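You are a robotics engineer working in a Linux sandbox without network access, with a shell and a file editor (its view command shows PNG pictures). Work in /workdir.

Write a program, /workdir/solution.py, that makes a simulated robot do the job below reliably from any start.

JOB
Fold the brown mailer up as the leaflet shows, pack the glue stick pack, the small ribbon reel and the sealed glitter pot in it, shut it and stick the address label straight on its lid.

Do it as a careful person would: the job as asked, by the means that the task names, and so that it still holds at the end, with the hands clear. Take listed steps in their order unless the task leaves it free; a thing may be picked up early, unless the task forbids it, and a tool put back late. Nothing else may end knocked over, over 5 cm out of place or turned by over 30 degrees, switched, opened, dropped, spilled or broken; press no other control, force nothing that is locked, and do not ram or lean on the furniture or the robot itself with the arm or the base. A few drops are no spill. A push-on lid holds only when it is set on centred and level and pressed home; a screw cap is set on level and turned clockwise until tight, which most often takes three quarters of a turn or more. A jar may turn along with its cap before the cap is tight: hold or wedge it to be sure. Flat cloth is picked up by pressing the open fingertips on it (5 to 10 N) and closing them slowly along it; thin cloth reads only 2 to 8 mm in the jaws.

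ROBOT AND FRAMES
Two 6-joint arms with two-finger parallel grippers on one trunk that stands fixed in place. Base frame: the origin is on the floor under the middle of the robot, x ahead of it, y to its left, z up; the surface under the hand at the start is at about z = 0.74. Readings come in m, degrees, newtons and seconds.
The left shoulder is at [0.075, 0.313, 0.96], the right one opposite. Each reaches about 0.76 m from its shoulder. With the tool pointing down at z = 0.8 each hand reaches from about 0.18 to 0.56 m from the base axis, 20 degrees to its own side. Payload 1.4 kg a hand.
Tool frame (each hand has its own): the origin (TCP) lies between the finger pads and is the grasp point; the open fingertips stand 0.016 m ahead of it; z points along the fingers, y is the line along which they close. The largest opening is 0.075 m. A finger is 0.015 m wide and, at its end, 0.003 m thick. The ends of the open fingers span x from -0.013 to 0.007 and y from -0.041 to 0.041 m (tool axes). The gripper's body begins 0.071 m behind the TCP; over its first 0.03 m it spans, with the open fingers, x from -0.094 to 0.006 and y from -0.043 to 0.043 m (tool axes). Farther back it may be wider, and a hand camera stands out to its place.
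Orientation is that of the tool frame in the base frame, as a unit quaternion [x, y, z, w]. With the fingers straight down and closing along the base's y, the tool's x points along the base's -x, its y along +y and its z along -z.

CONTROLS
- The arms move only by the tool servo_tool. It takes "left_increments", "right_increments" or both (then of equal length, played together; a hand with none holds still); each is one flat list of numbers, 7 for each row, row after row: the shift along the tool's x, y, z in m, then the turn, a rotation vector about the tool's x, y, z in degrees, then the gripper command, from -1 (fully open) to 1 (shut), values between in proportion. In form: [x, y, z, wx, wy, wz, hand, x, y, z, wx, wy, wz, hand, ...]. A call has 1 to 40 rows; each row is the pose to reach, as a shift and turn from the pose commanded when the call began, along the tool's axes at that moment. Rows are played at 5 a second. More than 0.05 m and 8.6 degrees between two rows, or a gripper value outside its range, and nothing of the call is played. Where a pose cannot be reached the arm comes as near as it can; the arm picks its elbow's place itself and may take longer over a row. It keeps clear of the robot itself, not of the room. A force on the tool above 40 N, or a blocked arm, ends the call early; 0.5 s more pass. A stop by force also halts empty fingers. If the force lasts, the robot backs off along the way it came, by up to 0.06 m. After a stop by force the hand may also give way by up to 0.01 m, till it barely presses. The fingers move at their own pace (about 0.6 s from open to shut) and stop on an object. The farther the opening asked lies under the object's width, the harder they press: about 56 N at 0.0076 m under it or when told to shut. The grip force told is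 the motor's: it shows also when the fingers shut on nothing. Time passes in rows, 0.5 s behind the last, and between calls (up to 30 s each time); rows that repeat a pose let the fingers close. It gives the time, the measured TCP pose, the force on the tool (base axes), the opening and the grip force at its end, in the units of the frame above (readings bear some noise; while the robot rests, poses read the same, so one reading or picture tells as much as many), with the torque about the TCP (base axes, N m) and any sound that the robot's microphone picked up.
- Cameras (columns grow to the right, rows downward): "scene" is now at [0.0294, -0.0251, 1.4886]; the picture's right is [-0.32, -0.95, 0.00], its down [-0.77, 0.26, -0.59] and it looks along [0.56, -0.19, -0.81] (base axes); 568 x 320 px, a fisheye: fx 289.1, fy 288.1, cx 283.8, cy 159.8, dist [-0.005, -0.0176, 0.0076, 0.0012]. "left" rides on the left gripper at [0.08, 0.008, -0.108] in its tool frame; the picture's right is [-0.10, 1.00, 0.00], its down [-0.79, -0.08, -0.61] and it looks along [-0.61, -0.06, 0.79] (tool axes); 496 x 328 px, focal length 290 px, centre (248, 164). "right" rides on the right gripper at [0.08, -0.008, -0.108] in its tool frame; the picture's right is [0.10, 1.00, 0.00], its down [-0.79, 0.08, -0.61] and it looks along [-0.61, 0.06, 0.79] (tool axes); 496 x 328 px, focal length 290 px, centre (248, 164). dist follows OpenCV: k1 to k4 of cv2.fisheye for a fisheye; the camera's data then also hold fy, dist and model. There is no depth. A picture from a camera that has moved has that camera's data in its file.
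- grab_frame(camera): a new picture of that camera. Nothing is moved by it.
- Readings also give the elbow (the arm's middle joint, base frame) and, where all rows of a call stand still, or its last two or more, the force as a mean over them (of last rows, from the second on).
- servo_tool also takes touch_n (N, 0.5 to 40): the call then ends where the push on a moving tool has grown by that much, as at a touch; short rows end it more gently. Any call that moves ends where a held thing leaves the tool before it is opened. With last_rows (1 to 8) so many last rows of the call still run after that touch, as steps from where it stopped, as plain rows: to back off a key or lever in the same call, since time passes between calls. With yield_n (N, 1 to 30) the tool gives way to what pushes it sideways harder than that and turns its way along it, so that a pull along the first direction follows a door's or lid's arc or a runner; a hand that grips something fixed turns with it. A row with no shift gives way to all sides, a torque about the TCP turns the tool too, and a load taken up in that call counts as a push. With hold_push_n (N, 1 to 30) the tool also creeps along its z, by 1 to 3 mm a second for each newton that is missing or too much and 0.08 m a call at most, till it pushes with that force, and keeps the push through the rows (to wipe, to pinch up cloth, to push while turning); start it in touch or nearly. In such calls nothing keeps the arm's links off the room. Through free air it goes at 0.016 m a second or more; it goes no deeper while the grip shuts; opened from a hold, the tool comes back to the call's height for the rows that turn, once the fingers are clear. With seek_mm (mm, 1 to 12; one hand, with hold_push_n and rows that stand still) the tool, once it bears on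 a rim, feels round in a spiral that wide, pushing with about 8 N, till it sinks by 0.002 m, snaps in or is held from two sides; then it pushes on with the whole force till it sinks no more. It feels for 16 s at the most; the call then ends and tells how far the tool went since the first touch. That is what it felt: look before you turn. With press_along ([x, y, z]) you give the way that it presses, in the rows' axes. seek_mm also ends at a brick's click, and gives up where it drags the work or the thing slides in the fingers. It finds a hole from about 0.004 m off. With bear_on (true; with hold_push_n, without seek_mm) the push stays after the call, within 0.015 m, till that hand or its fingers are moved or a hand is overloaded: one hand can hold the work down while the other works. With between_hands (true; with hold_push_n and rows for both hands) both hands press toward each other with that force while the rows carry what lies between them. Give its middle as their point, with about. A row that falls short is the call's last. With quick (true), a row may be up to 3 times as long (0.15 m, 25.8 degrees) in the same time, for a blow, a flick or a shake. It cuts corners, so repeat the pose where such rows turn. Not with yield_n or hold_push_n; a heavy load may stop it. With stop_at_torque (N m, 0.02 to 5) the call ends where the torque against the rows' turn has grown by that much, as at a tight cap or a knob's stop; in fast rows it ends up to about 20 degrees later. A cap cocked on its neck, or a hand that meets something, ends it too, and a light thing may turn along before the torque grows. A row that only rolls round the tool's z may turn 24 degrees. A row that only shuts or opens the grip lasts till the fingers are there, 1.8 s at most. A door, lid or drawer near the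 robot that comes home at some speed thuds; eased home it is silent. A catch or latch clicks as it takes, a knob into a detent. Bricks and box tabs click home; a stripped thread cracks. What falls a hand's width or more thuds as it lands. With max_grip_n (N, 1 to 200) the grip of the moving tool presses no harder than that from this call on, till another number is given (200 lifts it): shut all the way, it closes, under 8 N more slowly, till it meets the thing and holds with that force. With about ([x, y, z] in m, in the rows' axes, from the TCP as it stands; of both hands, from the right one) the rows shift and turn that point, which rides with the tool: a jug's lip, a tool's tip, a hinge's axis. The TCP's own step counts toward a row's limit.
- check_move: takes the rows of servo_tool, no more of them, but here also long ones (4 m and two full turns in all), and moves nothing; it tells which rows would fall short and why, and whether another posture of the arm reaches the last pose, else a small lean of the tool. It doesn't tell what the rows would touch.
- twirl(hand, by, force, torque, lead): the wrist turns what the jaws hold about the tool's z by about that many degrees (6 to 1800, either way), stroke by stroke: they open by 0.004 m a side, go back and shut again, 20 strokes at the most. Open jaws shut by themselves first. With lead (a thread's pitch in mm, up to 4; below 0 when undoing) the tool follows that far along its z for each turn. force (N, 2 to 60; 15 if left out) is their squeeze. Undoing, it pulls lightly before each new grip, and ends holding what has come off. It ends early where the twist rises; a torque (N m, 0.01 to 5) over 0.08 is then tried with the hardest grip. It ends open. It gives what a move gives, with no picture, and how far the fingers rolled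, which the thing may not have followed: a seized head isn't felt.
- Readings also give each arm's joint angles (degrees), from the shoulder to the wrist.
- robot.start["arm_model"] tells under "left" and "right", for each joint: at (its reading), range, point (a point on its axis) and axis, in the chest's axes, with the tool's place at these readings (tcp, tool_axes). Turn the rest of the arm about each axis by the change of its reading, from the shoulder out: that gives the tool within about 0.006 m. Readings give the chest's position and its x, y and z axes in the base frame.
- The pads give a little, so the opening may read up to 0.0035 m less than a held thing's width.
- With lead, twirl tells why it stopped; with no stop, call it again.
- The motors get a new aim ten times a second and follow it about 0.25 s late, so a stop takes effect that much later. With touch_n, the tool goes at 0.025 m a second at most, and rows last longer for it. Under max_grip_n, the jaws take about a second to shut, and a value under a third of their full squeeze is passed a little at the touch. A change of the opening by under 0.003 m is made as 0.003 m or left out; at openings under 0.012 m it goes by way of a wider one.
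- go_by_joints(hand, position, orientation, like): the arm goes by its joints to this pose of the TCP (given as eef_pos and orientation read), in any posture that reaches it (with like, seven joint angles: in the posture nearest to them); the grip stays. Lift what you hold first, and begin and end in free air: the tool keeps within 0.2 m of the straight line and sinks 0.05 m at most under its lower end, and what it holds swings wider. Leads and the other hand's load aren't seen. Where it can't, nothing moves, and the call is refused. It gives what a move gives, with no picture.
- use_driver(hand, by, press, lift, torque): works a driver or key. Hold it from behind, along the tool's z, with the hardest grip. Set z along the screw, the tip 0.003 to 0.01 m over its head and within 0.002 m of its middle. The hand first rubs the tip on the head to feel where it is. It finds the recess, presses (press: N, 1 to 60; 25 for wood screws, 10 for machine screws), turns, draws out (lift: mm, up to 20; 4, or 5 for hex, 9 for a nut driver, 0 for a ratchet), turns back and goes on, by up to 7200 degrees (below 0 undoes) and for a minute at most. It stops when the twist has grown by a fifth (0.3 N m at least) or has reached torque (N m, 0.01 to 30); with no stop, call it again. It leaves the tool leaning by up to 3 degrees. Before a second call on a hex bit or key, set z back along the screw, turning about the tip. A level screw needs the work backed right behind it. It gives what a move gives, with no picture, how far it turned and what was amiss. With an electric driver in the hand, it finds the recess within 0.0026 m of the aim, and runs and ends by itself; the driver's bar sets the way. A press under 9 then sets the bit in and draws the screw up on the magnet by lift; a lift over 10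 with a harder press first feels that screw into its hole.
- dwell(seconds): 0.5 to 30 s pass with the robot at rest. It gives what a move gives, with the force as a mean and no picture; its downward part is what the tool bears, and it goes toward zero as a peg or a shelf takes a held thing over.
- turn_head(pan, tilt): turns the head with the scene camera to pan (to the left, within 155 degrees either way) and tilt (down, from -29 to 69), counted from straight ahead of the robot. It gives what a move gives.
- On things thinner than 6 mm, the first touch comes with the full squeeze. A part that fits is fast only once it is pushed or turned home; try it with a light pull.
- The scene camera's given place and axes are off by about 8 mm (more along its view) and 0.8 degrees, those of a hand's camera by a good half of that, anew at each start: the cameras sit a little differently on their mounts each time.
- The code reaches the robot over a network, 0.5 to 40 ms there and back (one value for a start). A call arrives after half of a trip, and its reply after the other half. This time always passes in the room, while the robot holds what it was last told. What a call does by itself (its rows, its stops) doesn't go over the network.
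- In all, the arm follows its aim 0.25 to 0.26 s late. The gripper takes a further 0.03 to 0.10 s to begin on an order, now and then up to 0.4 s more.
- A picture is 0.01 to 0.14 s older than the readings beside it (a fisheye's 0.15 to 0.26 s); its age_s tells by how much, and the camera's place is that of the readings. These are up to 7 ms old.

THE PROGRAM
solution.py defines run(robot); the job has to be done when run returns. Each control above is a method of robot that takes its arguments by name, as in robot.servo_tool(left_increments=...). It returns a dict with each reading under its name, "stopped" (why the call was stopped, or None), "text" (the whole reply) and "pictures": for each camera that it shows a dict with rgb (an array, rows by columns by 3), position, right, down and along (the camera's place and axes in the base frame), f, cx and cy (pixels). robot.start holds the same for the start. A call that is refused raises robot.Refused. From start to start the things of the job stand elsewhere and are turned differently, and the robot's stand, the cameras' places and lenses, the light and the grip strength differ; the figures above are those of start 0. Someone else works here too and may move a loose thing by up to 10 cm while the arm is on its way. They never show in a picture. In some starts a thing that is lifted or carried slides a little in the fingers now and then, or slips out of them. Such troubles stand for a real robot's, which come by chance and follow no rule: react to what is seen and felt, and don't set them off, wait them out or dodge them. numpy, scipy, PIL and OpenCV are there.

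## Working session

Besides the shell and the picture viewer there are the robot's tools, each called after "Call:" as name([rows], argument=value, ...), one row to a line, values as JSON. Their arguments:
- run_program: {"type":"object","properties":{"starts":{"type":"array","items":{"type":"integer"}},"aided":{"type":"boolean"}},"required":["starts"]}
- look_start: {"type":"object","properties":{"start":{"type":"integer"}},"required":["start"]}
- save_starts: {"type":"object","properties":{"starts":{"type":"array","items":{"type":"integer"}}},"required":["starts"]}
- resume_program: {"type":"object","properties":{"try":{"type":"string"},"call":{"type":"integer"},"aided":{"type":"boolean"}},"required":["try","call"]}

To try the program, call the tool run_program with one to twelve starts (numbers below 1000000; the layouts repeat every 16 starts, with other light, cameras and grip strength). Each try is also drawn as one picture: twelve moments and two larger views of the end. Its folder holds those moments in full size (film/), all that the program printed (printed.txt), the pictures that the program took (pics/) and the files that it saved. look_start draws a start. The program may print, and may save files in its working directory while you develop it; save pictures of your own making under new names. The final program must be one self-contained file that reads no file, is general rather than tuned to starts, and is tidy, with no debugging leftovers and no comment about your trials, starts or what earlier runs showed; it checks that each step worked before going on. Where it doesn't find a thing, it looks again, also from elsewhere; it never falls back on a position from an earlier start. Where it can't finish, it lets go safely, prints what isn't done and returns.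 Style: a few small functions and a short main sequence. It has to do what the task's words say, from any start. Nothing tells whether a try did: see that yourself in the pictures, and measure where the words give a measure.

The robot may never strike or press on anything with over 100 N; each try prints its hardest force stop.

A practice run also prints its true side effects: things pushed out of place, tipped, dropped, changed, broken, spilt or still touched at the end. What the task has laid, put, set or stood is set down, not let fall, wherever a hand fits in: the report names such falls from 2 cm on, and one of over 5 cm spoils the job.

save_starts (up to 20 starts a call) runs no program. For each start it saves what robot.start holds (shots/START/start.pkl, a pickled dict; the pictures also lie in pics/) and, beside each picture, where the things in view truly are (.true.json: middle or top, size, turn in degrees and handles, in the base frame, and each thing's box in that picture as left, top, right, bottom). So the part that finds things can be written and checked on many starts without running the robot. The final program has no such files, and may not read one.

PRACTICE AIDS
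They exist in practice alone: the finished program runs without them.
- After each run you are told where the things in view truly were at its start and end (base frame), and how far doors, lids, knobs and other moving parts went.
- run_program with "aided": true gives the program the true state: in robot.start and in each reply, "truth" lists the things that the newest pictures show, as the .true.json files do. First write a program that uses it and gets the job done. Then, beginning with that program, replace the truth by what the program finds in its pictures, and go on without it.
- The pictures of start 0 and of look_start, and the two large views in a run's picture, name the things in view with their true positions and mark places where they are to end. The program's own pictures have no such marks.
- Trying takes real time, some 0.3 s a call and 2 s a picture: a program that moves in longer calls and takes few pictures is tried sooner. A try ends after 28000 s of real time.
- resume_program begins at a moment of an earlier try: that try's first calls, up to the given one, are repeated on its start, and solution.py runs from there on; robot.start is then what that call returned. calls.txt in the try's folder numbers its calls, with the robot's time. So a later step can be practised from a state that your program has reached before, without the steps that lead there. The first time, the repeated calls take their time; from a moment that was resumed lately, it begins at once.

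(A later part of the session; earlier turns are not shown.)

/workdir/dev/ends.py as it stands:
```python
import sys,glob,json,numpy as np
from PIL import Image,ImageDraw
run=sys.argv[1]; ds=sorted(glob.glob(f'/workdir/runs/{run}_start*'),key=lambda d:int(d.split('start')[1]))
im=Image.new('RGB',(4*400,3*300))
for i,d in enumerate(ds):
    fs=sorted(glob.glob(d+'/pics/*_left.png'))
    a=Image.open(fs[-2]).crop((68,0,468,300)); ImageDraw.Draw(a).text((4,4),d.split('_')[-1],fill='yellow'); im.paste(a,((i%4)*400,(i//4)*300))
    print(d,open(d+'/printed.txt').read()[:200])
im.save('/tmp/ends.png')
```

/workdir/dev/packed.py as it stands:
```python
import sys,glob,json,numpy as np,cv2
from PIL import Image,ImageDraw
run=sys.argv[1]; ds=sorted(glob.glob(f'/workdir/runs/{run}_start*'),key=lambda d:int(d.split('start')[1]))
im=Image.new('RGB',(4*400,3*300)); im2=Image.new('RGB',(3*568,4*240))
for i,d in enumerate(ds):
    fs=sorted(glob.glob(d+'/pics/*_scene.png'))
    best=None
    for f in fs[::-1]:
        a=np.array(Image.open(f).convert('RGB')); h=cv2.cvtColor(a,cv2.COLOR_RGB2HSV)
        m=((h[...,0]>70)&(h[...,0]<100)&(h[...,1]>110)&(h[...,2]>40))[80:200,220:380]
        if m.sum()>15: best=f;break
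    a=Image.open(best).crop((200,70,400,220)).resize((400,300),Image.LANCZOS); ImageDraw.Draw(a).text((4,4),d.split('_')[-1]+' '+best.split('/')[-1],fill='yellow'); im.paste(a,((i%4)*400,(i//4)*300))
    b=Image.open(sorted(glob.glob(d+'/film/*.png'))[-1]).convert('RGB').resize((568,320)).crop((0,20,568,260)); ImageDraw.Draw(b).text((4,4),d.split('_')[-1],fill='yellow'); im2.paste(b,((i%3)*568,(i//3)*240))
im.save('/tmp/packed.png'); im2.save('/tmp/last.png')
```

Call:
run_program(starts=[132,133,134,135,146,151,170,4021,7300,31414,50003,90014], aided=false)

```text
start 132: the program ran to its end; ended at 1228 s after 698 calls; force stops 0; side effects: none; picture: runs/112_start132/film.png
truly, at the start (base frame, m): brown mailer middle [0.392, -0.023, 0.741], turned 8.0 degrees; glue stick pack middle [0.285, 0.384, 0.761], turned 71.0 degrees; brown mailer inside top [0.392, -0.019, 0.743], turned 8.0 degrees; small ribbon reel middle [0.352, 0.276, 0.764], turned -121.0 degrees; sealed glitter pot middle [0.372, 0.421, 0.765], turned -106.0 degrees; address label middle [0.322, -0.377, 0.815], turned -59.0 degrees; brown mailer left outer wall middle [0.279, -0.039, 0.741], turned to -0.0 degrees (shut 90.0, open 0.0); brown mailer left wall top middle [0.249, -0.043, 0.741], turned to -0.0 degrees (shut 90.0, open 0.0); brown mailer left inner wall middle [0.22, -0.047, 0.741], turned to -0.0 degrees (shut 90.0, open 0.0); order parts board middle [0.388, 0.352, 0.746], turned -79.0 degrees; brown mailer left back ear middle [0.276, 0.038, 0.741], turned to 0.0 degrees (shut 90.0, open 0.0); brown mailer left front ear middle [0.297, -0.114, 0.741], turned to -0.0 degrees (shut 90.0, open 0.0); brown mailer tuck flap middle [0.361, 0.202,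 0.741], turned to -0.0 degrees (shut 90.0, open 0.0); brown mailer back wall middle [0.382, 0.054, 0.741], turned to -0.0 degrees (shut 90.0, open 0.0); brown mailer front wall middle [0.403, -0.1, 0.741], turned to 0.0 degrees (shut 90.0, open 0.0); brown mailer left lid wing middle [0.276, 0.117, 0.741], turned to 0.0 degrees (shut 90.0, open 0.0)
truly, at the end (base frame, m): address label middle [0.432, -0.016, 0.794], turned -88.0 degrees; label feeder middle [0.361, -0.354, 0.777], turned -59.0 degrees; order parts board middle [0.388, 0.352, 0.746], turned -79.0 degrees
truly, parts that move: brown mailer left outer wall turns from 90 (shut) to 0 (open) degrees: -0 at the start, -0.1 to 90.5 on the way, 89.5 at the end; brown mailer left wall top turns from 90 (shut) to 0 (open) degrees: -0 at the start, -0.1 to 98.5 on the way, 93.6 at the end; brown mailer left inner wall turns from 90 (shut) to 0 (open) degrees: -0 at the start, -0 to 111.4 on the way, 85.6 at the end; brown mailer left back ear turns from 90 (shut) to 0 (open) degrees: 0 at the start, -28.7 to 149.8 on the way, 89.4 at the end; brown mailer left front ear turns from 90 (shut) to 0 (open) degrees: -0 at the start, -25.4 to 168.2 on the way, 89.4 at the end; brown mailer tuck flap turns from 90 (shut) to 0 (open) degrees: -0 at the start, -1.7 to 138.1 on the way, 88.1 at the end; brown mailer back wall turns from 90 (shut) to 0 (open) degrees: -0 at the start, -0 to 147.1 on the way, 91.3 at the end; brown mailer front wall turns from 90 (shut) to 0 (open) degrees: 0 at the start, -0.1 to 145.4 on the way, 89.2 at the end

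start 133: the program ran to its end; ended at 1120 s after 649 calls; force stops 0; side effects: none; picture: runs/112_start133/film.png
truly, at the start (base frame, m): brown mailer middle [0.433, -0.062, 0.741], turned 133.0 degrees; glue stick pack middle [0.402, 0.225, 0.761], turned -56.0 degrees; brown mailer inside top [0.43, -0.065, 0.743], turned 133.0 degrees; small ribbon reel middle [0.309, 0.156, 0.761], turned -132.0 degrees; sealed glitter pot middle [0.333, 0.304, 0.765], turned -148.0 degrees; address label middle [0.361, -0.403, 0.815], turned -75.0 degrees; brown mailer lid middle [0.321, -0.168, 0.741], turned to -0.0 degrees (shut 90.0, open 0.0); brown mailer right lid wing middle [0.254, -0.099, 0.741], turned to 0.0 degrees (shut 90.0, open 0.0); brown mailer back wall middle [0.376, -0.116, 0.741], turned to -0.0 degrees (shut 90.0, open 0.0); brown mailer right back ear middle [0.304, -0.037, 0.741], turned to 0.0 degrees (shut 90.0, open 0.0); brown mailer tuck flap middle [0.268, -0.218, 0.741], turned to -0.0 degrees (shut 90.0, open 0.0); order parts board middle [0.359, 0.231, 0.746], turned -113.0 degrees; brown mailer left lid wing middle [0.386, -0.239, 0.741], turned to 0.0 degrees (shut 90.0, open 0.0); brown mailer right inner wall middle [0.314, 0.064, 0.741], turned to -0.0 degrees (shut 90.0, open 0.0); brown mailer right outer wall middle [0.355, 0.021, 0.741], turned to -0.0 degrees (shut 90.0, open 0.0); brown mailer left back ear middle [0.451, -0.193, 0.741], turned to 0.0 degrees (shut 90.0, open 0.0)
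truly, at the end (base frame, m): address label middle [0.417, -0.122, 0.794], turned -90.0 degrees; label feeder middle [0.405, -0.391, 0.777], turned -75.0 degrees; order parts board middle [0.359, 0.231, 0.746], turned -113.0 degrees; brown mailer right wall top middle [0.419, -0.186, 0.795], turned to 86.4 degrees (shut 90.0, open 0.0); brown mailer right outer wall middle [0.419, -0.189, 0.768], turned to 89.5 degrees (shut 90.0, open 0.0); brown mailer right inner wall middle [0.419, -0.182, 0.769], turned to 92.8 degrees (shut 90.0, open 0.0)
truly, parts that move: brown mailer lid turns from 90 (shut) to 0 (open) degrees: -0 at the start, -68.2 to 91.5 on the way, 91.5 at the end; brown mailer right lid wing turns from 90 (shut) to 0 (open) degrees: 0 at the start, 0 to 172 on the way, 88.9 at the end; brown mailer back wall turns from 90 (shut) to 0 (open) degrees: -0 at the start, -0 to 145.9 on the way, 91.2 at the end; brown mailer right back ear turns from 90 (shut) to 0 (open) degrees: 0 at the start, -26.9 to 152.4 on the way, 89.4 at the end; brown mailer tuck flap turns from 90 (shut) to 0 (open) degrees: -0 at the start, -0.6 to 137.8 on the way, 88 at the end; brown mailer left lid wing turns from 90 (shut) to 0 (open) degrees: 0 at the start, 0 to 172 on the way, 93.2 at the end; brown mailer right inner wall turns from 90 (shut) to 0 (open) degrees: -0 at the start, -0 to 110.6 on the way, 92.8 at the end; brown mailer right outer wall turns from 90 (shut) to 0 (open) degrees: -0 at the start, -0.1 to 90.4 on the way, 89.5 at the end

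start 134: the program ran to its end; ended at 1048 s after 625 calls; force stops 0; side effects: none; picture: runs/112_start134/film.png
truly, at the start (base frame, m): brown mailer middle [0.35, 0.023, 0.741], turned -157.0 degrees; glue stick pack middle [0.328, 0.303, 0.76], turned -124.0 degrees; brown mailer inside top [0.351, 0.02, 0.743], turned -157.0 degrees; small ribbon reel middle [0.437, 0.34, 0.764], turned 0.0 degrees; sealed glitter pot middle [0.318, 0.482, 0.76], turned -146.0 degrees; address label middle [0.319, -0.298, 0.815], turned -94.0 degrees; brown mailer right outer wall middle [0.244, -0.021, 0.741], turned to -0.0 degrees (shut 90.0, open 0.0); brown mailer right wall top middle [0.216, -0.033, 0.741], turned to -0.0 degrees (shut 90.0, open 0.0); brown mailer right back ear middle [0.281, -0.089, 0.741], turned to 0.0 degrees (shut 90.0, open 0.0); brown mailer right inner wall middle [0.19, -0.044, 0.741], turned to -0.0 degrees (shut 90.0, open 0.0); brown mailer right front ear middle [0.221, 0.052, 0.741], turned to -0.0 degrees (shut 90.0, open 0.0); brown mailer back wall middle [0.38, -0.049, 0.741], turned to -0.0 degrees (shut 90.0, open 0.0); brown mailer right lid wing middle [0.322, -0.157, 0.741], turned to 0.0 degrees (shut 90.0, open 0.0); brown mailer front wall middle [0.32, 0.095, 0.741], turned to 0.0 degrees (shut 90.0, open 0.0); order parts board middle [0.401, 0.399, 0.746], turned -83.0 degrees; brown mailer lid middle [0.41, -0.119, 0.741], turned to -0.0 degrees (shut 90.0, open 0.0)
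truly, at the end (base frame, m): address label middle [0.431, 0.016, 0.794], turned -89.0 degrees; order parts board middle [0.402, 0.399, 0.746], turned -83.0 degrees; label feeder middle [0.364, -0.301, 0.777], turned -94.0 degrees
truly, parts that move: brown mailer right outer wall turns from 90 (shut) to 0 (open) degrees: -0 at the start, -0.1 to 90.5 on the way, 89.5 at the end; brown mailer right wall top turns from 90 (shut) to 0 (open) degrees: -0 at the start, -0 to 97.9 on the way, 87.9 at the end; brown mailer right back ear turns from 90 (shut) to 0 (open) degrees: 0 at the start, -27.9 to 155.2 on the way, 89.4 at the end; brown mailer right inner wall turns from 90 (shut) to 0 (open) degrees: -0 at the start, -0 to 113.3 on the way, 91.3 at the end; brown mailer right front ear turns from 90 (shut) to 0 (open) degrees: -0 at the start, -25.6 to 163 on the way, 89.4 at the end; brown mailer back wall turns from 90 (shut) to 0 (open) degrees: -0 at the start, -0 to 146.8 on the way, 91.3 at the end; brown mailer right lid wing turns from 90 (shut) to 0 (open) degrees: 0 at the start, 0 to 172 on the way, 90.3 at the end; brown mailer front wall turns from 90 (shut) to 0 (open) degrees: 0 at the start, 0 to 145.4 on the way, 89.2 at the end

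start 135: the program ran to its end; ended at 1101 s after 620 calls; force stops 0; side effects: none; picture: runs/112_start135/film.png
truly, at the start (base frame, m): brown mailer middle [0.453, -0.046, 0.741], turned 117.0 degrees; glue stick pack middle [0.464, 0.342, 0.761], turned 144.0 degrees; brown mailer inside top [0.449, -0.048, 0.743], turned 117.0 degrees; small ribbon reel middle [0.378, 0.214, 0.76], turned -48.0 degrees; sealed glitter pot middle [0.355, 0.373, 0.765], turned 120.0 degrees; address label middle [0.411, -0.413, 0.815], turned -74.0 degrees; brown mailer right inner wall middle [0.374, 0.109, 0.741], turned to 0.0 degrees (shut 90.0, open 0.0); order parts board middle [0.414, 0.307, 0.746], turned -88.0 degrees; brown mailer right wall top middle [0.387, 0.083, 0.741], turned to -0.0 degrees (shut 90.0, open 0.0); brown mailer right outer wall middle [0.4, 0.056, 0.741], turned to -0.0 degrees (shut 90.0, open 0.0); brown mailer right front ear middle [0.472, 0.084, 0.741], turned to -0.0 degrees (shut 90.0, open 0.0); label feeder middle [0.454, -0.401, 0.777], turned -74.0 degrees; brown mailer right back ear middle [0.336, 0.014, 0.741], turned to 0.0 degrees (shut 90.0, open 0.0); brown mailer right lid wing middle [0.271, -0.032, 0.741], turned to 0.0 degrees (shut 90.0, open 0.0); brown mailer left lid wing middle [0.359, -0.203, 0.741], turned to 0.0 degrees (shut 90.0, open 0.0); brown mailer front wall middle [0.522, -0.011, 0.741], turned to 0.0 degrees (shut 90.0, open 0.0)
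truly, at the end (base frame, m): address label middle [0.431, -0.065, 0.794], turned -84.0 degrees; label feeder middle [0.454, -0.401, 0.777], turned -74.0 degrees; order parts board middle [0.414, 0.308, 0.746], turned -88.0 degrees
truly, parts that move: brown mailer right inner wall turns from 90 (shut) to 0 (open) degrees: 0 at the start, 0 to 111.6 on the way, 93.4 at the end; brown mailer right wall top turns from 90 (shut) to 0 (open) degrees: -0 at the start, -0 to 98.3 on the way, 85.8 at the end; brown mailer right outer wall turns from 90 (shut) to 0 (open) degrees: -0 at the start, -0.1 to 90.5 on the way, 89.5 at the end; brown mailer right front ear turns from 90 (shut) to 0 (open) degrees: -0 at the start, -22.1 to 166.3 on the way, 89.4 at the end; brown mailer right back ear turns from 90 (shut) to 0 (open) degrees: 0 at the start, -28.6 to 148.4 on the way, 89.4 at the end; brown mailer right lid wing turns from 90 (shut) to 0 (open) degrees: 0 at the start, 0 to 172 on the way, 88.8 at the end; brown mailer left lid wing turns from 90 (shut) to 0 (open) degrees: 0 at the start, 0 to 172 on the way, 90.3 at the end; brown mailer front wall turns from 90 (shut) to 0 (open) degrees: 0 at the start, -0.1 to 144.2 on the way, 89.3 at the end

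start 146: the program ran to its end; ended at 1034 s after 616 calls; force stops 0; side effects: none; picture: runs/112_start146/film.png
truly, at the start (base frame, m): brown mailer middle [0.447, -0.11, 0.741], turned 163.0 degrees; glue stick pack middle [0.453, 0.117, 0.761], turned 0.0 degrees; brown mailer inside top [0.446, -0.114, 0.743], turned 163.0 degrees; small ribbon reel middle [0.348, 0.133, 0.764], turned 65.0 degrees; sealed glitter pot middle [0.504, 0.278, 0.76], turned 90.0 degrees; address label middle [0.395, -0.485, 0.815], turned -103.0 degrees; brown mailer right back ear middle [0.322, -0.153, 0.741], turned to 0.0 degrees (shut 90.0, open 0.0); brown mailer right lid wing middle [0.311, -0.231, 0.741], turned to 0.0 degrees (shut 90.0, open 0.0); brown mailer right wall top middle [0.308, -0.069, 0.741], turned to -0.0 degrees (shut 90.0, open 0.0); brown mailer right outer wall middle [0.337, -0.077, 0.741], turned to -0.0 degrees (shut 90.0, open 0.0); brown mailer right inner wall middle [0.28, -0.061, 0.741], turned to -0.0 degrees (shut 90.0, open 0.0); brown mailer back wall middle [0.425, -0.185, 0.741], turned to -0.0 degrees (shut 90.0, open 0.0); brown mailer lid middle [0.403, -0.258, 0.741], turned to -0.0 degrees (shut 90.0, open 0.0); brown mailer right front ear middle [0.366, -0.006, 0.741], turned to -0.0 degrees (shut 90.0, open 0.0); brown mailer tuck flap middle [0.382, -0.328, 0.741], turned to -0.0 degrees (shut 90.0, open 0.0); brown mailer front wall middle [0.469, -0.036, 0.741], turned to 0.0 degrees (shut 90.0, open 0.0)
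truly, at the end (base frame, m): address label middle [0.415, -0.153, 0.794], turned -94.0 degrees; label feeder middle [0.439, -0.495, 0.777], turned -103.0 degrees; brown mailer right wall top middle [0.411, -0.214, 0.795], turned to 87.2 degrees (shut 90.0, open 0.0); brown mailer right outer wall middle [0.41, -0.218, 0.768], turned to 89.5 degrees (shut 90.0, open 0.0); brown mailer right inner wall middle [0.411, -0.21, 0.769], turned to 92.0 degrees (shut 90.0, open 0.0); order parts board middle [0.436, 0.193, 0.746], turned -96.0 degrees
truly, parts that move: brown mailer right back ear turns from 90 (shut) to 0 (open) degrees: 0 at the start, -31.2 to 155.6 on the way, 89.4 at the end; brown mailer right lid wing turns from 90 (shut) to 0 (open) degrees: 0 at the start, 0 to 172 on the way, 91.6 at the end; brown mailer right wall top turns from 90 (shut) to 0 (open) degrees: -0 at the start, -0 to 98.2 on the way, 87.2 at the end; brown mailer right outer wall turns from 90 (shut) to 0 (open) degrees: -0 at the start, -0.1 to 90.5 on the way, 89.5 at the end; brown mailer right inner wall turns from 90 (shut) to 0 (open) degrees: -0 at the start, -0 to 111.6 on the way, 92 at the end; brown mailer back wall turns from 90 (shut) to 0 (open) degrees: -0 at the start, -0 to 147.6 on the way, 91.2 at the end; brown mailer lid turns from 90 (shut) to 0 (open) degrees: -0 at the start, -69.1 to 91.5 on the way, 91.4 at the end; brown mailer right front ear turns from 90 (shut) to 0 (open) degrees: -0 at the start, -21.5 to 160.6 on the way, 89.4 at the end

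start 151: the program ran to its end; ended at 1112 s after 631 calls; force stops 0; side effects: none; picture: runs/112_start151/film.png
truly, at the start (base frame, m): brown mailer middle [0.453, -0.046, 0.741], turned 117.0 degrees; glue stick pack middle [0.464, 0.342, 0.761], turned 144.0 degrees; brown mailer inside top [0.449, -0.048, 0.743], turned 117.0 degrees; small ribbon reel middle [0.378, 0.214, 0.76], turned -48.0 degrees; sealed glitter pot middle [0.355, 0.373, 0.765], turned 120.0 degrees; address label middle [0.41, -0.413, 0.815], turned -74.0 degrees; brown mailer lid middle [0.316, -0.117, 0.741], turned to -0.0 degrees (shut 90.0, open 0.0); brown mailer back wall middle [0.383, -0.082, 0.741], turned to -0.0 degrees (shut 90.0, open 0.0); brown mailer tuck flap middle [0.251, -0.15, 0.741], turned to -0.0 degrees (shut 90.0, open 0.0); brown mailer right lid wing middle [0.271, -0.032, 0.741], turned to 0.0 degrees (shut 90.0, open 0.0); brown mailer left lid wing middle [0.359, -0.203, 0.741], turned to 0.0 degrees (shut 90.0, open 0.0); brown mailer right back ear middle [0.336, 0.014, 0.741], turned to 0.0 degrees (shut 90.0, open 0.0); brown mailer left back ear middle [0.434, -0.177, 0.741], turned to 0.0 degrees (shut 90.0, open 0.0); brown mailer right outer wall middle [0.401, 0.056, 0.741], turned to -0.0 degrees (shut 90.0, open 0.0); brown mailer left outer wall middle [0.505, -0.149, 0.741], turned to -0.0 degrees (shut 90.0, open 0.0); brown mailer right wall top middle [0.387, 0.083, 0.741], turned to -0.0 degrees (shut 90.0, open 0.0)
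truly, at the end (base frame, m): address label middle [0.431, -0.084, 0.794], turned -89.0 degrees; label feeder middle [0.454, -0.401, 0.777], turned -74.0 degrees; order parts board middle [0.414, 0.307, 0.746], turned -88.0 degrees
truly, parts that move: brown mailer lid turns from 90 (shut) to 0 (open) degrees: -0 at the start, -70.8 to 91.5 on the way, 91.5 at the end; brown mailer back wall turns from 90 (shut) to 0 (open) degrees: -0 at the start, -0 to 146.5 on the way, 91.2 at the end; brown mailer tuck flap turns from 90 (shut) to 0 (open) degrees: -0 at the start, -0.6 to 140.4 on the way, 88 at the end; brown mailer right lid wing turns from 90 (shut) to 0 (open) degrees: 0 at the start, 0 to 172 on the way, 88.9 at the end; brown mailer left lid wing turns from 90 (shut) to 0 (open) degrees: 0 at the start, 0 to 172 on the way, 91.2 at the end; brown mailer right back ear turns from 90 (shut) to 0 (open) degrees: 0 at the start, -27.9 to 150.7 on the way, 89.4 at the end; brown mailer left back ear turns from 90 (shut) to 0 (open) degrees: 0 at the start, -27.9 to 151.2 on the way, 89.4 at the end; brown mailer right outer wall turns from 90 (shut) to 0 (open) degrees: -0 at the start, -0.1 to 90 on the way, 89.5 at the end

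start 170: the program ran to its end; ended at 1074 s after 635 calls; force stops 0; side effects: none; picture: runs/112_start170/film.png
truly, at the start (base frame, m): brown mailer middle [0.334, -0.08, 0.741], turned -132.0 degrees; glue stick pack middle [0.442, 0.246, 0.761], turned -96.0 degrees; brown mailer inside top [0.337, -0.083, 0.743], turned -132.0 degrees; small ribbon reel middle [0.218, 0.183, 0.76], turned 42.0 degrees; sealed glitter pot middle [0.372, 0.235, 0.765], turned -140.0 degrees; address label middle [0.312, -0.443, 0.815], turned -110.0 degrees; brown mailer right outer wall middle [0.257, -0.166, 0.741], turned to -0.0 degrees (shut 90.0, open 0.0); brown mailer right back ear middle [0.32, -0.211, 0.741], turned to 0.0 degrees (shut 90.0, open 0.0); brown mailer right wall top middle [0.238, -0.189, 0.741], turned to -0.0 degrees (shut 90.0, open 0.0); brown mailer back wall middle [0.392, -0.132, 0.741], turned to -0.0 degrees (shut 90.0, open 0.0); brown mailer right front ear middle [0.205, -0.11, 0.741], turned to -0.0 degrees (shut 90.0, open 0.0); brown mailer right inner wall middle [0.218, -0.21, 0.741], turned to -0.0 degrees (shut 90.0, open 0.0); brown mailer front wall middle [0.276, -0.029, 0.741], turned to 0.0 degrees (shut 90.0, open 0.0); brown mailer right lid wing middle [0.386, -0.255, 0.741], turned to 0.0 degrees (shut 90.0, open 0.0); brown mailer lid middle [0.449, -0.183, 0.741], turned to -0.0 degrees (shut 90.0, open 0.0); brown mailer left outer wall middle [0.41, 0.006, 0.741], turned to -0.0 degrees (shut 90.0, open 0.0)
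truly, at the end (base frame, m): address label middle [0.43, -0.104, 0.794], turned -87.0 degrees; label feeder middle [0.355, -0.458, 0.777], turned -110.0 degrees; order parts board middle [0.357, 0.254, 0.746], turned -96.0 degrees; brown mailer right wall top middle [0.435, -0.164, 0.795], turned to 88.1 degrees (shut 90.0, open 0.0)
truly, parts that move: brown mailer right outer wall turns from 90 (shut) to 0 (open) degrees: -0 at the start, -0.1 to 90 on the way, 89.5 at the end; brown mailer right back ear turns from 90 (shut) to 0 (open) degrees: 0 at the start, -28.4 to 152.1 on the way, 89.4 at the end; brown mailer right wall top turns from 90 (shut) to 0 (open) degrees: -0 at the start, -0 to 93 on the way, 88.1 at the end; brown mailer back wall turns from 90 (shut) to 0 (open) degrees: -0 at the start, -0 to 147 on the way, 91.2 at the end; brown mailer right front ear turns from 90 (shut) to 0 (open) degrees: -0 at the start, -25.6 to 157.1 on the way, 89.4 at the end; brown mailer right inner wall turns from 90 (shut) to 0 (open) degrees: -0 at the start, -0 to 111.9 on the way, 91.1 at the end; brown mailer front wall turns from 90 (shut) to 0 (open) degrees: 0 at the start, 0 to 145.5 on the way, 89.2 at the end; brown mailer right lid wing turns from 90 (shut) to 0 (open) degrees: 0 at the start, 0 to 172 on the way, 88.8 at the end

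start 4021: the program ran to its end; ended at 1063 s after 627 calls; force stops 0; side effects: none; picture: runs/112_start4021/film.png
truly, at the start (base frame, m): brown mailer middle [0.433, -0.063, 0.741], turned 133.0 degrees; glue stick pack middle [0.402, 0.225, 0.761], turned -56.0 degrees; brown mailer inside top [0.43, -0.065, 0.743], turned 133.0 degrees; small ribbon reel middle [0.309, 0.156, 0.761], turned -132.0 degrees; sealed glitter pot middle [0.333, 0.304, 0.765], turned -148.0 degrees; address label middle [0.361, -0.404, 0.815], turned -75.0 degrees; brown mailer lid middle [0.321, -0.168, 0.741], turned to -0.0 degrees (shut 90.0, open 0.0); brown mailer back wall middle [0.376, -0.116, 0.741], turned to -0.0 degrees (shut 90.0, open 0.0); brown mailer left lid wing middle [0.386, -0.239, 0.741], turned to 0.0 degrees (shut 90.0, open 0.0); brown mailer left back ear middle [0.451, -0.193, 0.741], turned to 0.0 degrees (shut 90.0, open 0.0); brown mailer tuck flap middle [0.268, -0.218, 0.741], turned to -0.0 degrees (shut 90.0, open 0.0); brown mailer right lid wing middle [0.254, -0.099, 0.741], turned to 0.0 degrees (shut 90.0, open 0.0); brown mailer right back ear middle [0.304, -0.037, 0.741], turned to 0.0 degrees (shut 90.0, open 0.0); brown mailer left outer wall middle [0.512, -0.147, 0.741], turned to -0.0 degrees (shut 90.0, open 0.0); order parts board middle [0.359, 0.231, 0.746], turned -113.0 degrees; brown mailer left wall top middle [0.532, -0.168, 0.741], turned to -0.0 degrees (shut 90.0, open 0.0)
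truly, at the end (base frame, m): address label middle [0.421, -0.131, 0.794], turned -89.0 degrees; label feeder middle [0.405, -0.392, 0.777], turned -75.0 degrees; order parts board middle [0.359, 0.229, 0.746], turned -112.0 degrees; brown mailer right wall top middle [0.423, -0.192, 0.795], turned to 84.0 degrees (shut 90.0, open 0.0); brown mailer right outer wall middle [0.423, -0.195, 0.768], turned to 89.5 degrees (shut 90.0, open 0.0); brown mailer right inner wall middle [0.423, -0.188, 0.77], turned to 95.2 degrees (shut 90.0, open 0.0)
truly, parts that move: brown mailer lid turns from 90 (shut) to 0 (open) degrees: -0 at the start, -69 to 91.5 on the way, 91.4 at the end; brown mailer back wall turns from 90 (shut) to 0 (open) degrees: -0 at the start, -0 to 146.2 on the way, 91.2 at the end; brown mailer left lid wing turns from 90 (shut) to 0 (open) degrees: 0 at the start, 0 to 172 on the way, 92.2 at the end; brown mailer left back ear turns from 90 (shut) to 0 (open) degrees: 0 at the start, -27.8 to 148.7 on the way, 89.4 at the end; brown mailer tuck flap turns from 90 (shut) to 0 (open) degrees: -0 at the start, -0.7 to 140 on the way, 88 at the end; brown mailer right lid wing turns from 90 (shut) to 0 (open) degrees: 0 at the start, 0 to 172 on the way, 88.8 at the end; brown mailer right back ear turns from 90 (shut) to 0 (open) degrees: 0 at the start, -27.8 to 153 on the way, 89.4 at the end; brown mailer left outer wall turns from 90 (shut) to 0 (open) degrees: -0 at the start, -0.1 to 90.5 on the way, 89.5 at the end

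start 7300: the program ran to its end; ended at 1227 s after 698 calls; force stops 1, the hardest at 40 N; side effects: none; picture: runs/112_start7300/film.png
truly, at the start (base frame, m): brown mailer middle [0.392, -0.023, 0.741], turned 8.0 degrees; glue stick pack middle [0.285, 0.384, 0.761], turned 71.0 degrees; brown mailer inside top [0.392, -0.019, 0.743], turned 8.0 degrees; small ribbon reel middle [0.352, 0.276, 0.764], turned -121.0 degrees; sealed glitter pot middle [0.372, 0.421, 0.765], turned -106.0 degrees; address label middle [0.322, -0.377, 0.815], turned -59.0 degrees; brown mailer left outer wall middle [0.279, -0.039, 0.741], turned to -0.0 degrees (shut 90.0, open 0.0); brown mailer left wall top middle [0.249, -0.043, 0.741], turned to -0.0 degrees (shut 90.0, open 0.0); brown mailer left inner wall middle [0.22, -0.047, 0.741], turned to -0.0 degrees (shut 90.0, open 0.0); brown mailer left back ear middle [0.276, 0.038, 0.741], turned to 0.0 degrees (shut 90.0, open 0.0); brown mailer left front ear middle [0.297, -0.114, 0.741], turned to -0.0 degrees (shut 90.0, open 0.0); brown mailer back wall middle [0.382, 0.054, 0.741], turned to -0.0 degrees (shut 90.0, open 0.0); brown mailer front wall middle [0.403, -0.1, 0.741], turned to 0.0 degrees (shut 90.0, open 0.0); brown mailer left lid wing middle [0.276, 0.117, 0.741], turned to 0.0 degrees (shut 90.0, open 0.0); brown mailer tuck flap middle [0.361, 0.202, 0.741], turned to -0.0 degrees (shut 90.0, open 0.0); order parts board middle [0.388, 0.352, 0.746], turned -79.0 degrees
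truly, at the end (base frame, m): address label middle [0.426, -0.016, 0.794], turned -88.0 degrees; label feeder middle [0.361, -0.354, 0.777], turned -59.0 degrees; order parts board middle [0.388, 0.352, 0.746], turned -79.0 degrees
truly, parts that move: brown mailer left outer wall turns from 90 (shut) to 0 (open) degrees: -0 at the start, -0.1 to 90.5 on the way, 89.5 at the end; brown mailer left wall top turns from 90 (shut) to 0 (open) degrees: -0 at the start, -0.1 to 98.7 on the way, 94.7 at the end; brown mailer left inner wall turns from 90 (shut) to 0 (open) degrees: -0 at the start, -0 to 111.2 on the way, 84.5 at the end; brown mailer left back ear turns from 90 (shut) to 0 (open) degrees: 0 at the start, -27.9 to 150.4 on the way, 89.4 at the end; brown mailer left front ear turns from 90 (shut) to 0 (open) degrees: -0 at the start, -27 to 158.3 on the way, 89.4 at the end; brown mailer back wall turns from 90 (shut) to 0 (open) degrees: -0 at the start, -0 to 146.8 on the way, 91.2 at the end; brown mailer front wall turns from 90 (shut) to 0 (open) degrees: 0 at the start, -0.1 to 145.9 on the way, 89.3 at the end; brown mailer left lid wing turns from 90 (shut) to 0 (open) degrees: 0 at the start, 0 to 172 on the way, 88.8 at the end

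start 31414: the program ran to its end; ended at 1087 s after 648 calls; force stops 0; side effects: none; picture: runs/112_start31414/film.png
truly, at the start (base frame, m): brown mailer middle [0.35, 0.024, 0.741], turned -157.0 degrees; glue stick pack middle [0.328, 0.304, 0.76], turned -124.0 degrees; brown mailer inside top [0.351, 0.02, 0.743], turned -157.0 degrees; small ribbon reel middle [0.437, 0.34, 0.764], turned 0.0 degrees; sealed glitter pot middle [0.318, 0.482, 0.76], turned -146.0 degrees; address label middle [0.319, -0.298, 0.815], turned -94.0 degrees; brown mailer right outer wall middle [0.244, -0.021, 0.741], turned to -0.0 degrees (shut 90.0, open 0.0); brown mailer right wall top middle [0.216, -0.033, 0.741], turned to -0.0 degrees (shut 90.0, open 0.0); brown mailer right back ear middle [0.281, -0.089, 0.741], turned to 0.0 degrees (shut 90.0, open 0.0); order parts board middle [0.401, 0.399, 0.746], turned -83.0 degrees; brown mailer right inner wall middle [0.19, -0.044, 0.741], turned to -0.0 degrees (shut 90.0, open 0.0); brown mailer right front ear middle [0.221, 0.052, 0.741], turned to -0.0 degrees (shut 90.0, open 0.0); brown mailer back wall middle [0.38, -0.048, 0.741], turned to -0.0 degrees (shut 90.0, open 0.0); brown mailer right lid wing middle [0.322, -0.157, 0.741], turned to 0.0 degrees (shut 90.0, open 0.0); brown mailer front wall middle [0.319, 0.095, 0.741], turned to 0.0 degrees (shut 90.0, open 0.0); brown mailer lid middle [0.41, -0.119, 0.741], turned to -0.0 degrees (shut 90.0, open 0.0)
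truly, at the end (base frame, m): address label middle [0.44, 0.018, 0.794], turned -81.0 degrees; order parts board middle [0.401, 0.399, 0.746], turned -83.0 degrees; label feeder middle [0.364, -0.301, 0.777], turned -94.0 degrees
truly, parts that move: brown mailer right outer wall turns from 90 (shut) to 0 (open) degrees: -0 at the start, -0.1 to 90.5 on the way, 89.5 at the end; brown mailer right wall top turns from 90 (shut) to 0 (open) degrees: -0 at the start, -0 to 98.9 on the way, 88.8 at the end; brown mailer right back ear turns from 90 (shut) to 0 (open) degrees: 0 at the start, -27.9 to 153.1 on the way, 89.4 at the end; brown mailer right inner wall turns from 90 (shut) to 0 (open) degrees: -0 at the start, -0.7 to 112.8 on the way, 90.5 at the end; brown mailer right front ear turns from 90 (shut) to 0 (open) degrees: -0 at the start, -30.9 to 164.2 on the way, 89.4 at the end; brown mailer back wall turns from 90 (shut) to 0 (open) degrees: -0 at the start, -0 to 146.9 on the way, 91.2 at the end; brown mailer right lid wing turns from 90 (shut) to 0 (open) degrees: 0 at the start, 0 to 172 on the way, 89 at the end; brown mailer front wall turns from 90 (shut) to 0 (open) degrees: 0 at the start, 0 to 147.5 on the way, 89.3 at the end

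start 50003: the program ran to its end; ended at 1187 s after 682 calls; force stops 0; side effects: none; picture: runs/112_start50003/film.png
truly, at the start (base frame, m): brown mailer middle [0.501, -0.127, 0.741], turned -15.0 degrees; glue stick pack middle [0.599, 0.298, 0.761], turned 120.0 degrees; brown mailer inside top [0.502, -0.123, 0.743], turned -15.0 degrees; small ribbon reel middle [0.427, 0.323, 0.764], turned -173.0 degrees; sealed glitter pot middle [0.367, 0.205, 0.765], turned -139.0 degrees; address label middle [0.436, -0.366, 0.815], turned -110.0 degrees; brown mailer left inner wall middle [0.333, -0.082, 0.741], turned to -0.0 degrees (shut 90.0, open 0.0); brown mailer left wall top middle [0.361, -0.09, 0.741], turned to -0.0 degrees (shut 90.0, open 0.0); brown mailer left outer wall middle [0.39, -0.097, 0.741], turned to -0.0 degrees (shut 90.0, open 0.0); brown mailer left front ear middle [0.378, -0.173, 0.741], turned to -0.0 degrees (shut 90.0, open 0.0); brown mailer left back ear middle [0.417, -0.025, 0.741], turned to 0.0 degrees (shut 90.0, open 0.0); brown mailer front wall middle [0.481, -0.202, 0.741], turned to 0.0 degrees (shut 90.0, open 0.0); brown mailer left lid wing middle [0.448, 0.048, 0.741], turned to 0.0 degrees (shut 90.0, open 0.0); brown mailer back wall middle [0.521, -0.051, 0.741], turned to -0.0 degrees (shut 90.0, open 0.0); brown mailer lid middle [0.541, 0.023, 0.741], turned to -0.0 degrees (shut 90.0, open 0.0); brown mailer right front ear middle [0.585, -0.228, 0.741], turned to -0.0 degrees (shut 90.0, open 0.0)
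truly, at the end (base frame, m): address label middle [0.426, -0.08, 0.794], turned -89.0 degrees; label feeder middle [0.479, -0.381, 0.777], turned -110.0 degrees; order parts board middle [0.483, 0.255, 0.746], turned -93.0 degrees
truly, parts that move: brown mailer left inner wall turns from 90 (shut) to 0 (open) degrees: -0 at the start, -0 to 113 on the way, 85.2 at the end; brown mailer left wall top turns from 90 (shut) to 0 (open) degrees: -0 at the start, -0.1 to 98.8 on the way, 94 at the end; brown mailer left outer wall turns from 90 (shut) to 0 (open) degrees: -0 at the start, -0.1 to 90.5 on the way, 89.5 at the end; brown mailer left front ear turns from 90 (shut) to 0 (open) degrees: -0 at the start, -25 to 159.1 on the way, 89.4 at the end; brown mailer left back ear turns from 90 (shut) to 0 (open) degrees: 0 at the start, -30 to 150.6 on the way, 89.4 at the end; brown mailer front wall turns from 90 (shut) to 0 (open) degrees: 0 at the start, -0.1 to 145.3 on the way, 89.2 at the end; brown mailer left lid wing turns from 90 (shut) to 0 (open) degrees: 0 at the start, 0 to 172 on the way, 88.8 at the end; brown mailer back wall turns from 90 (shut) to 0 (open) degrees: -0 at the start, -0 to 147.3 on the way, 91.2 at the end

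start 90014: the program ran to its end; ended at 1108 s after 661 calls; force stops 1, the hardest at 40 N; side effects: none; picture: runs/112_start90014/film.png
truly, at the start (base frame, m): brown mailer middle [0.38, -0.017, 0.741], turned -87.0 degrees; glue stick pack middle [0.333, 0.278, 0.761], turned 171.0 degrees; brown mailer inside top [0.384, -0.017, 0.743], turned -87.0 degrees; small ribbon reel middle [0.367, 0.351, 0.764], turned -15.0 degrees; sealed glitter pot middle [0.476, 0.353, 0.765], turned -123.0 degrees; address label middle [0.352, -0.329, 0.815], turned -85.0 degrees; brown mailer front wall middle [0.302, -0.021, 0.741], turned to 0.0 degrees (shut 90.0, open 0.0); brown mailer right front ear middle [0.31, -0.128, 0.741], turned to -0.0 degrees (shut 90.0, open 0.0); brown mailer left front ear middle [0.297, 0.086, 0.741], turned to -0.0 degrees (shut 90.0, open 0.0); brown mailer right outer wall middle [0.387, -0.132, 0.741], turned to -0.0 degrees (shut 90.0, open 0.0); brown mailer left outer wall middle [0.373, 0.098, 0.741], turned to -0.0 degrees (shut 90.0, open 0.0); brown mailer right wall top middle [0.388, -0.161, 0.741], turned to -0.0 degrees (shut 90.0, open 0.0); brown mailer left inner wall middle [0.37, 0.157, 0.741], turned to -0.0 degrees (shut 90.0, open 0.0); brown mailer back wall middle [0.458, -0.012, 0.741], turned to -0.0 degrees (shut 90.0, open 0.0); brown mailer left wall top middle [0.371, 0.128, 0.741], turned to -0.0 degrees (shut 90.0, open 0.0); brown mailer right inner wall middle [0.39, -0.19, 0.741], turned to -0.0 degrees (shut 90.0, open 0.0)
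truly, at the end (base frame, m): address label middle [0.419, -0.04, 0.794], turned -86.0 degrees; label feeder middle [0.397, -0.325, 0.777], turned -85.0 degrees; order parts board middle [0.454, 0.295, 0.746], turned -89.0 degrees
truly, parts that move: brown mailer front wall turns from 90 (shut) to 0 (open) degrees: 0 at the start, -0.1 to 145 on the way, 89.3 at the end; brown mailer right front ear turns from 90 (shut) to 0 (open) degrees: -0 at the start, -24.2 to 159.8 on the way, 89.4 at the end; brown mailer left front ear turns from 90 (shut) to 0 (open) degrees: -0 at the start, -24.2 to 164.2 on the way, 89.4 at the end; brown mailer right outer wall turns from 90 (shut) to 0 (open) degrees: -0 at the start, -0.1 to 90.5 on the way, 89.5 at the end; brown mailer left outer wall turns from 90 (shut) to 0 (open) degrees: -0 at the start, -0.1 to 90.5 on the way, 89.5 at the end; brown mailer right wall top turns from 90 (shut) to 0 (open) degrees: -0 at the start, -0 to 95.2 on the way, 83.5 at the end; brown mailer left inner wall turns from 90 (shut) to 0 (open) degrees: -0 at the start, -0 to 110.4 on the way, 84.6 at the end; brown mailer back wall turns from 90 (shut) to 0 (open) degrees: -0 at the start, -0 to 146.9 on the way, 91.2 at the end
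```

```bash
cd /workdir; python3 dev/ends.py 112; python3 dev/packed.py 112; cmp solution.py solution_111.py && cmp solution.py runs/112_start90014/solution.py && echo same; wc -c runs/11[12]_*/printed.txt | tail -1
```

```text
/workdir/runs/112_start132 
/workdir/runs/112_start133 
/workdir/runs/112_start134 
/workdir/runs/112_start135 
/workdir/runs/112_start146 
/workdir/runs/112_start151 
/workdir/runs/112_start170 
/workdir/runs/112_start4021 
/workdir/runs/112_start7300 
/workdir/runs/112_start31414 
/workdir/runs/112_start50003 
/workdir/runs/112_start90014 
same
0 total
```

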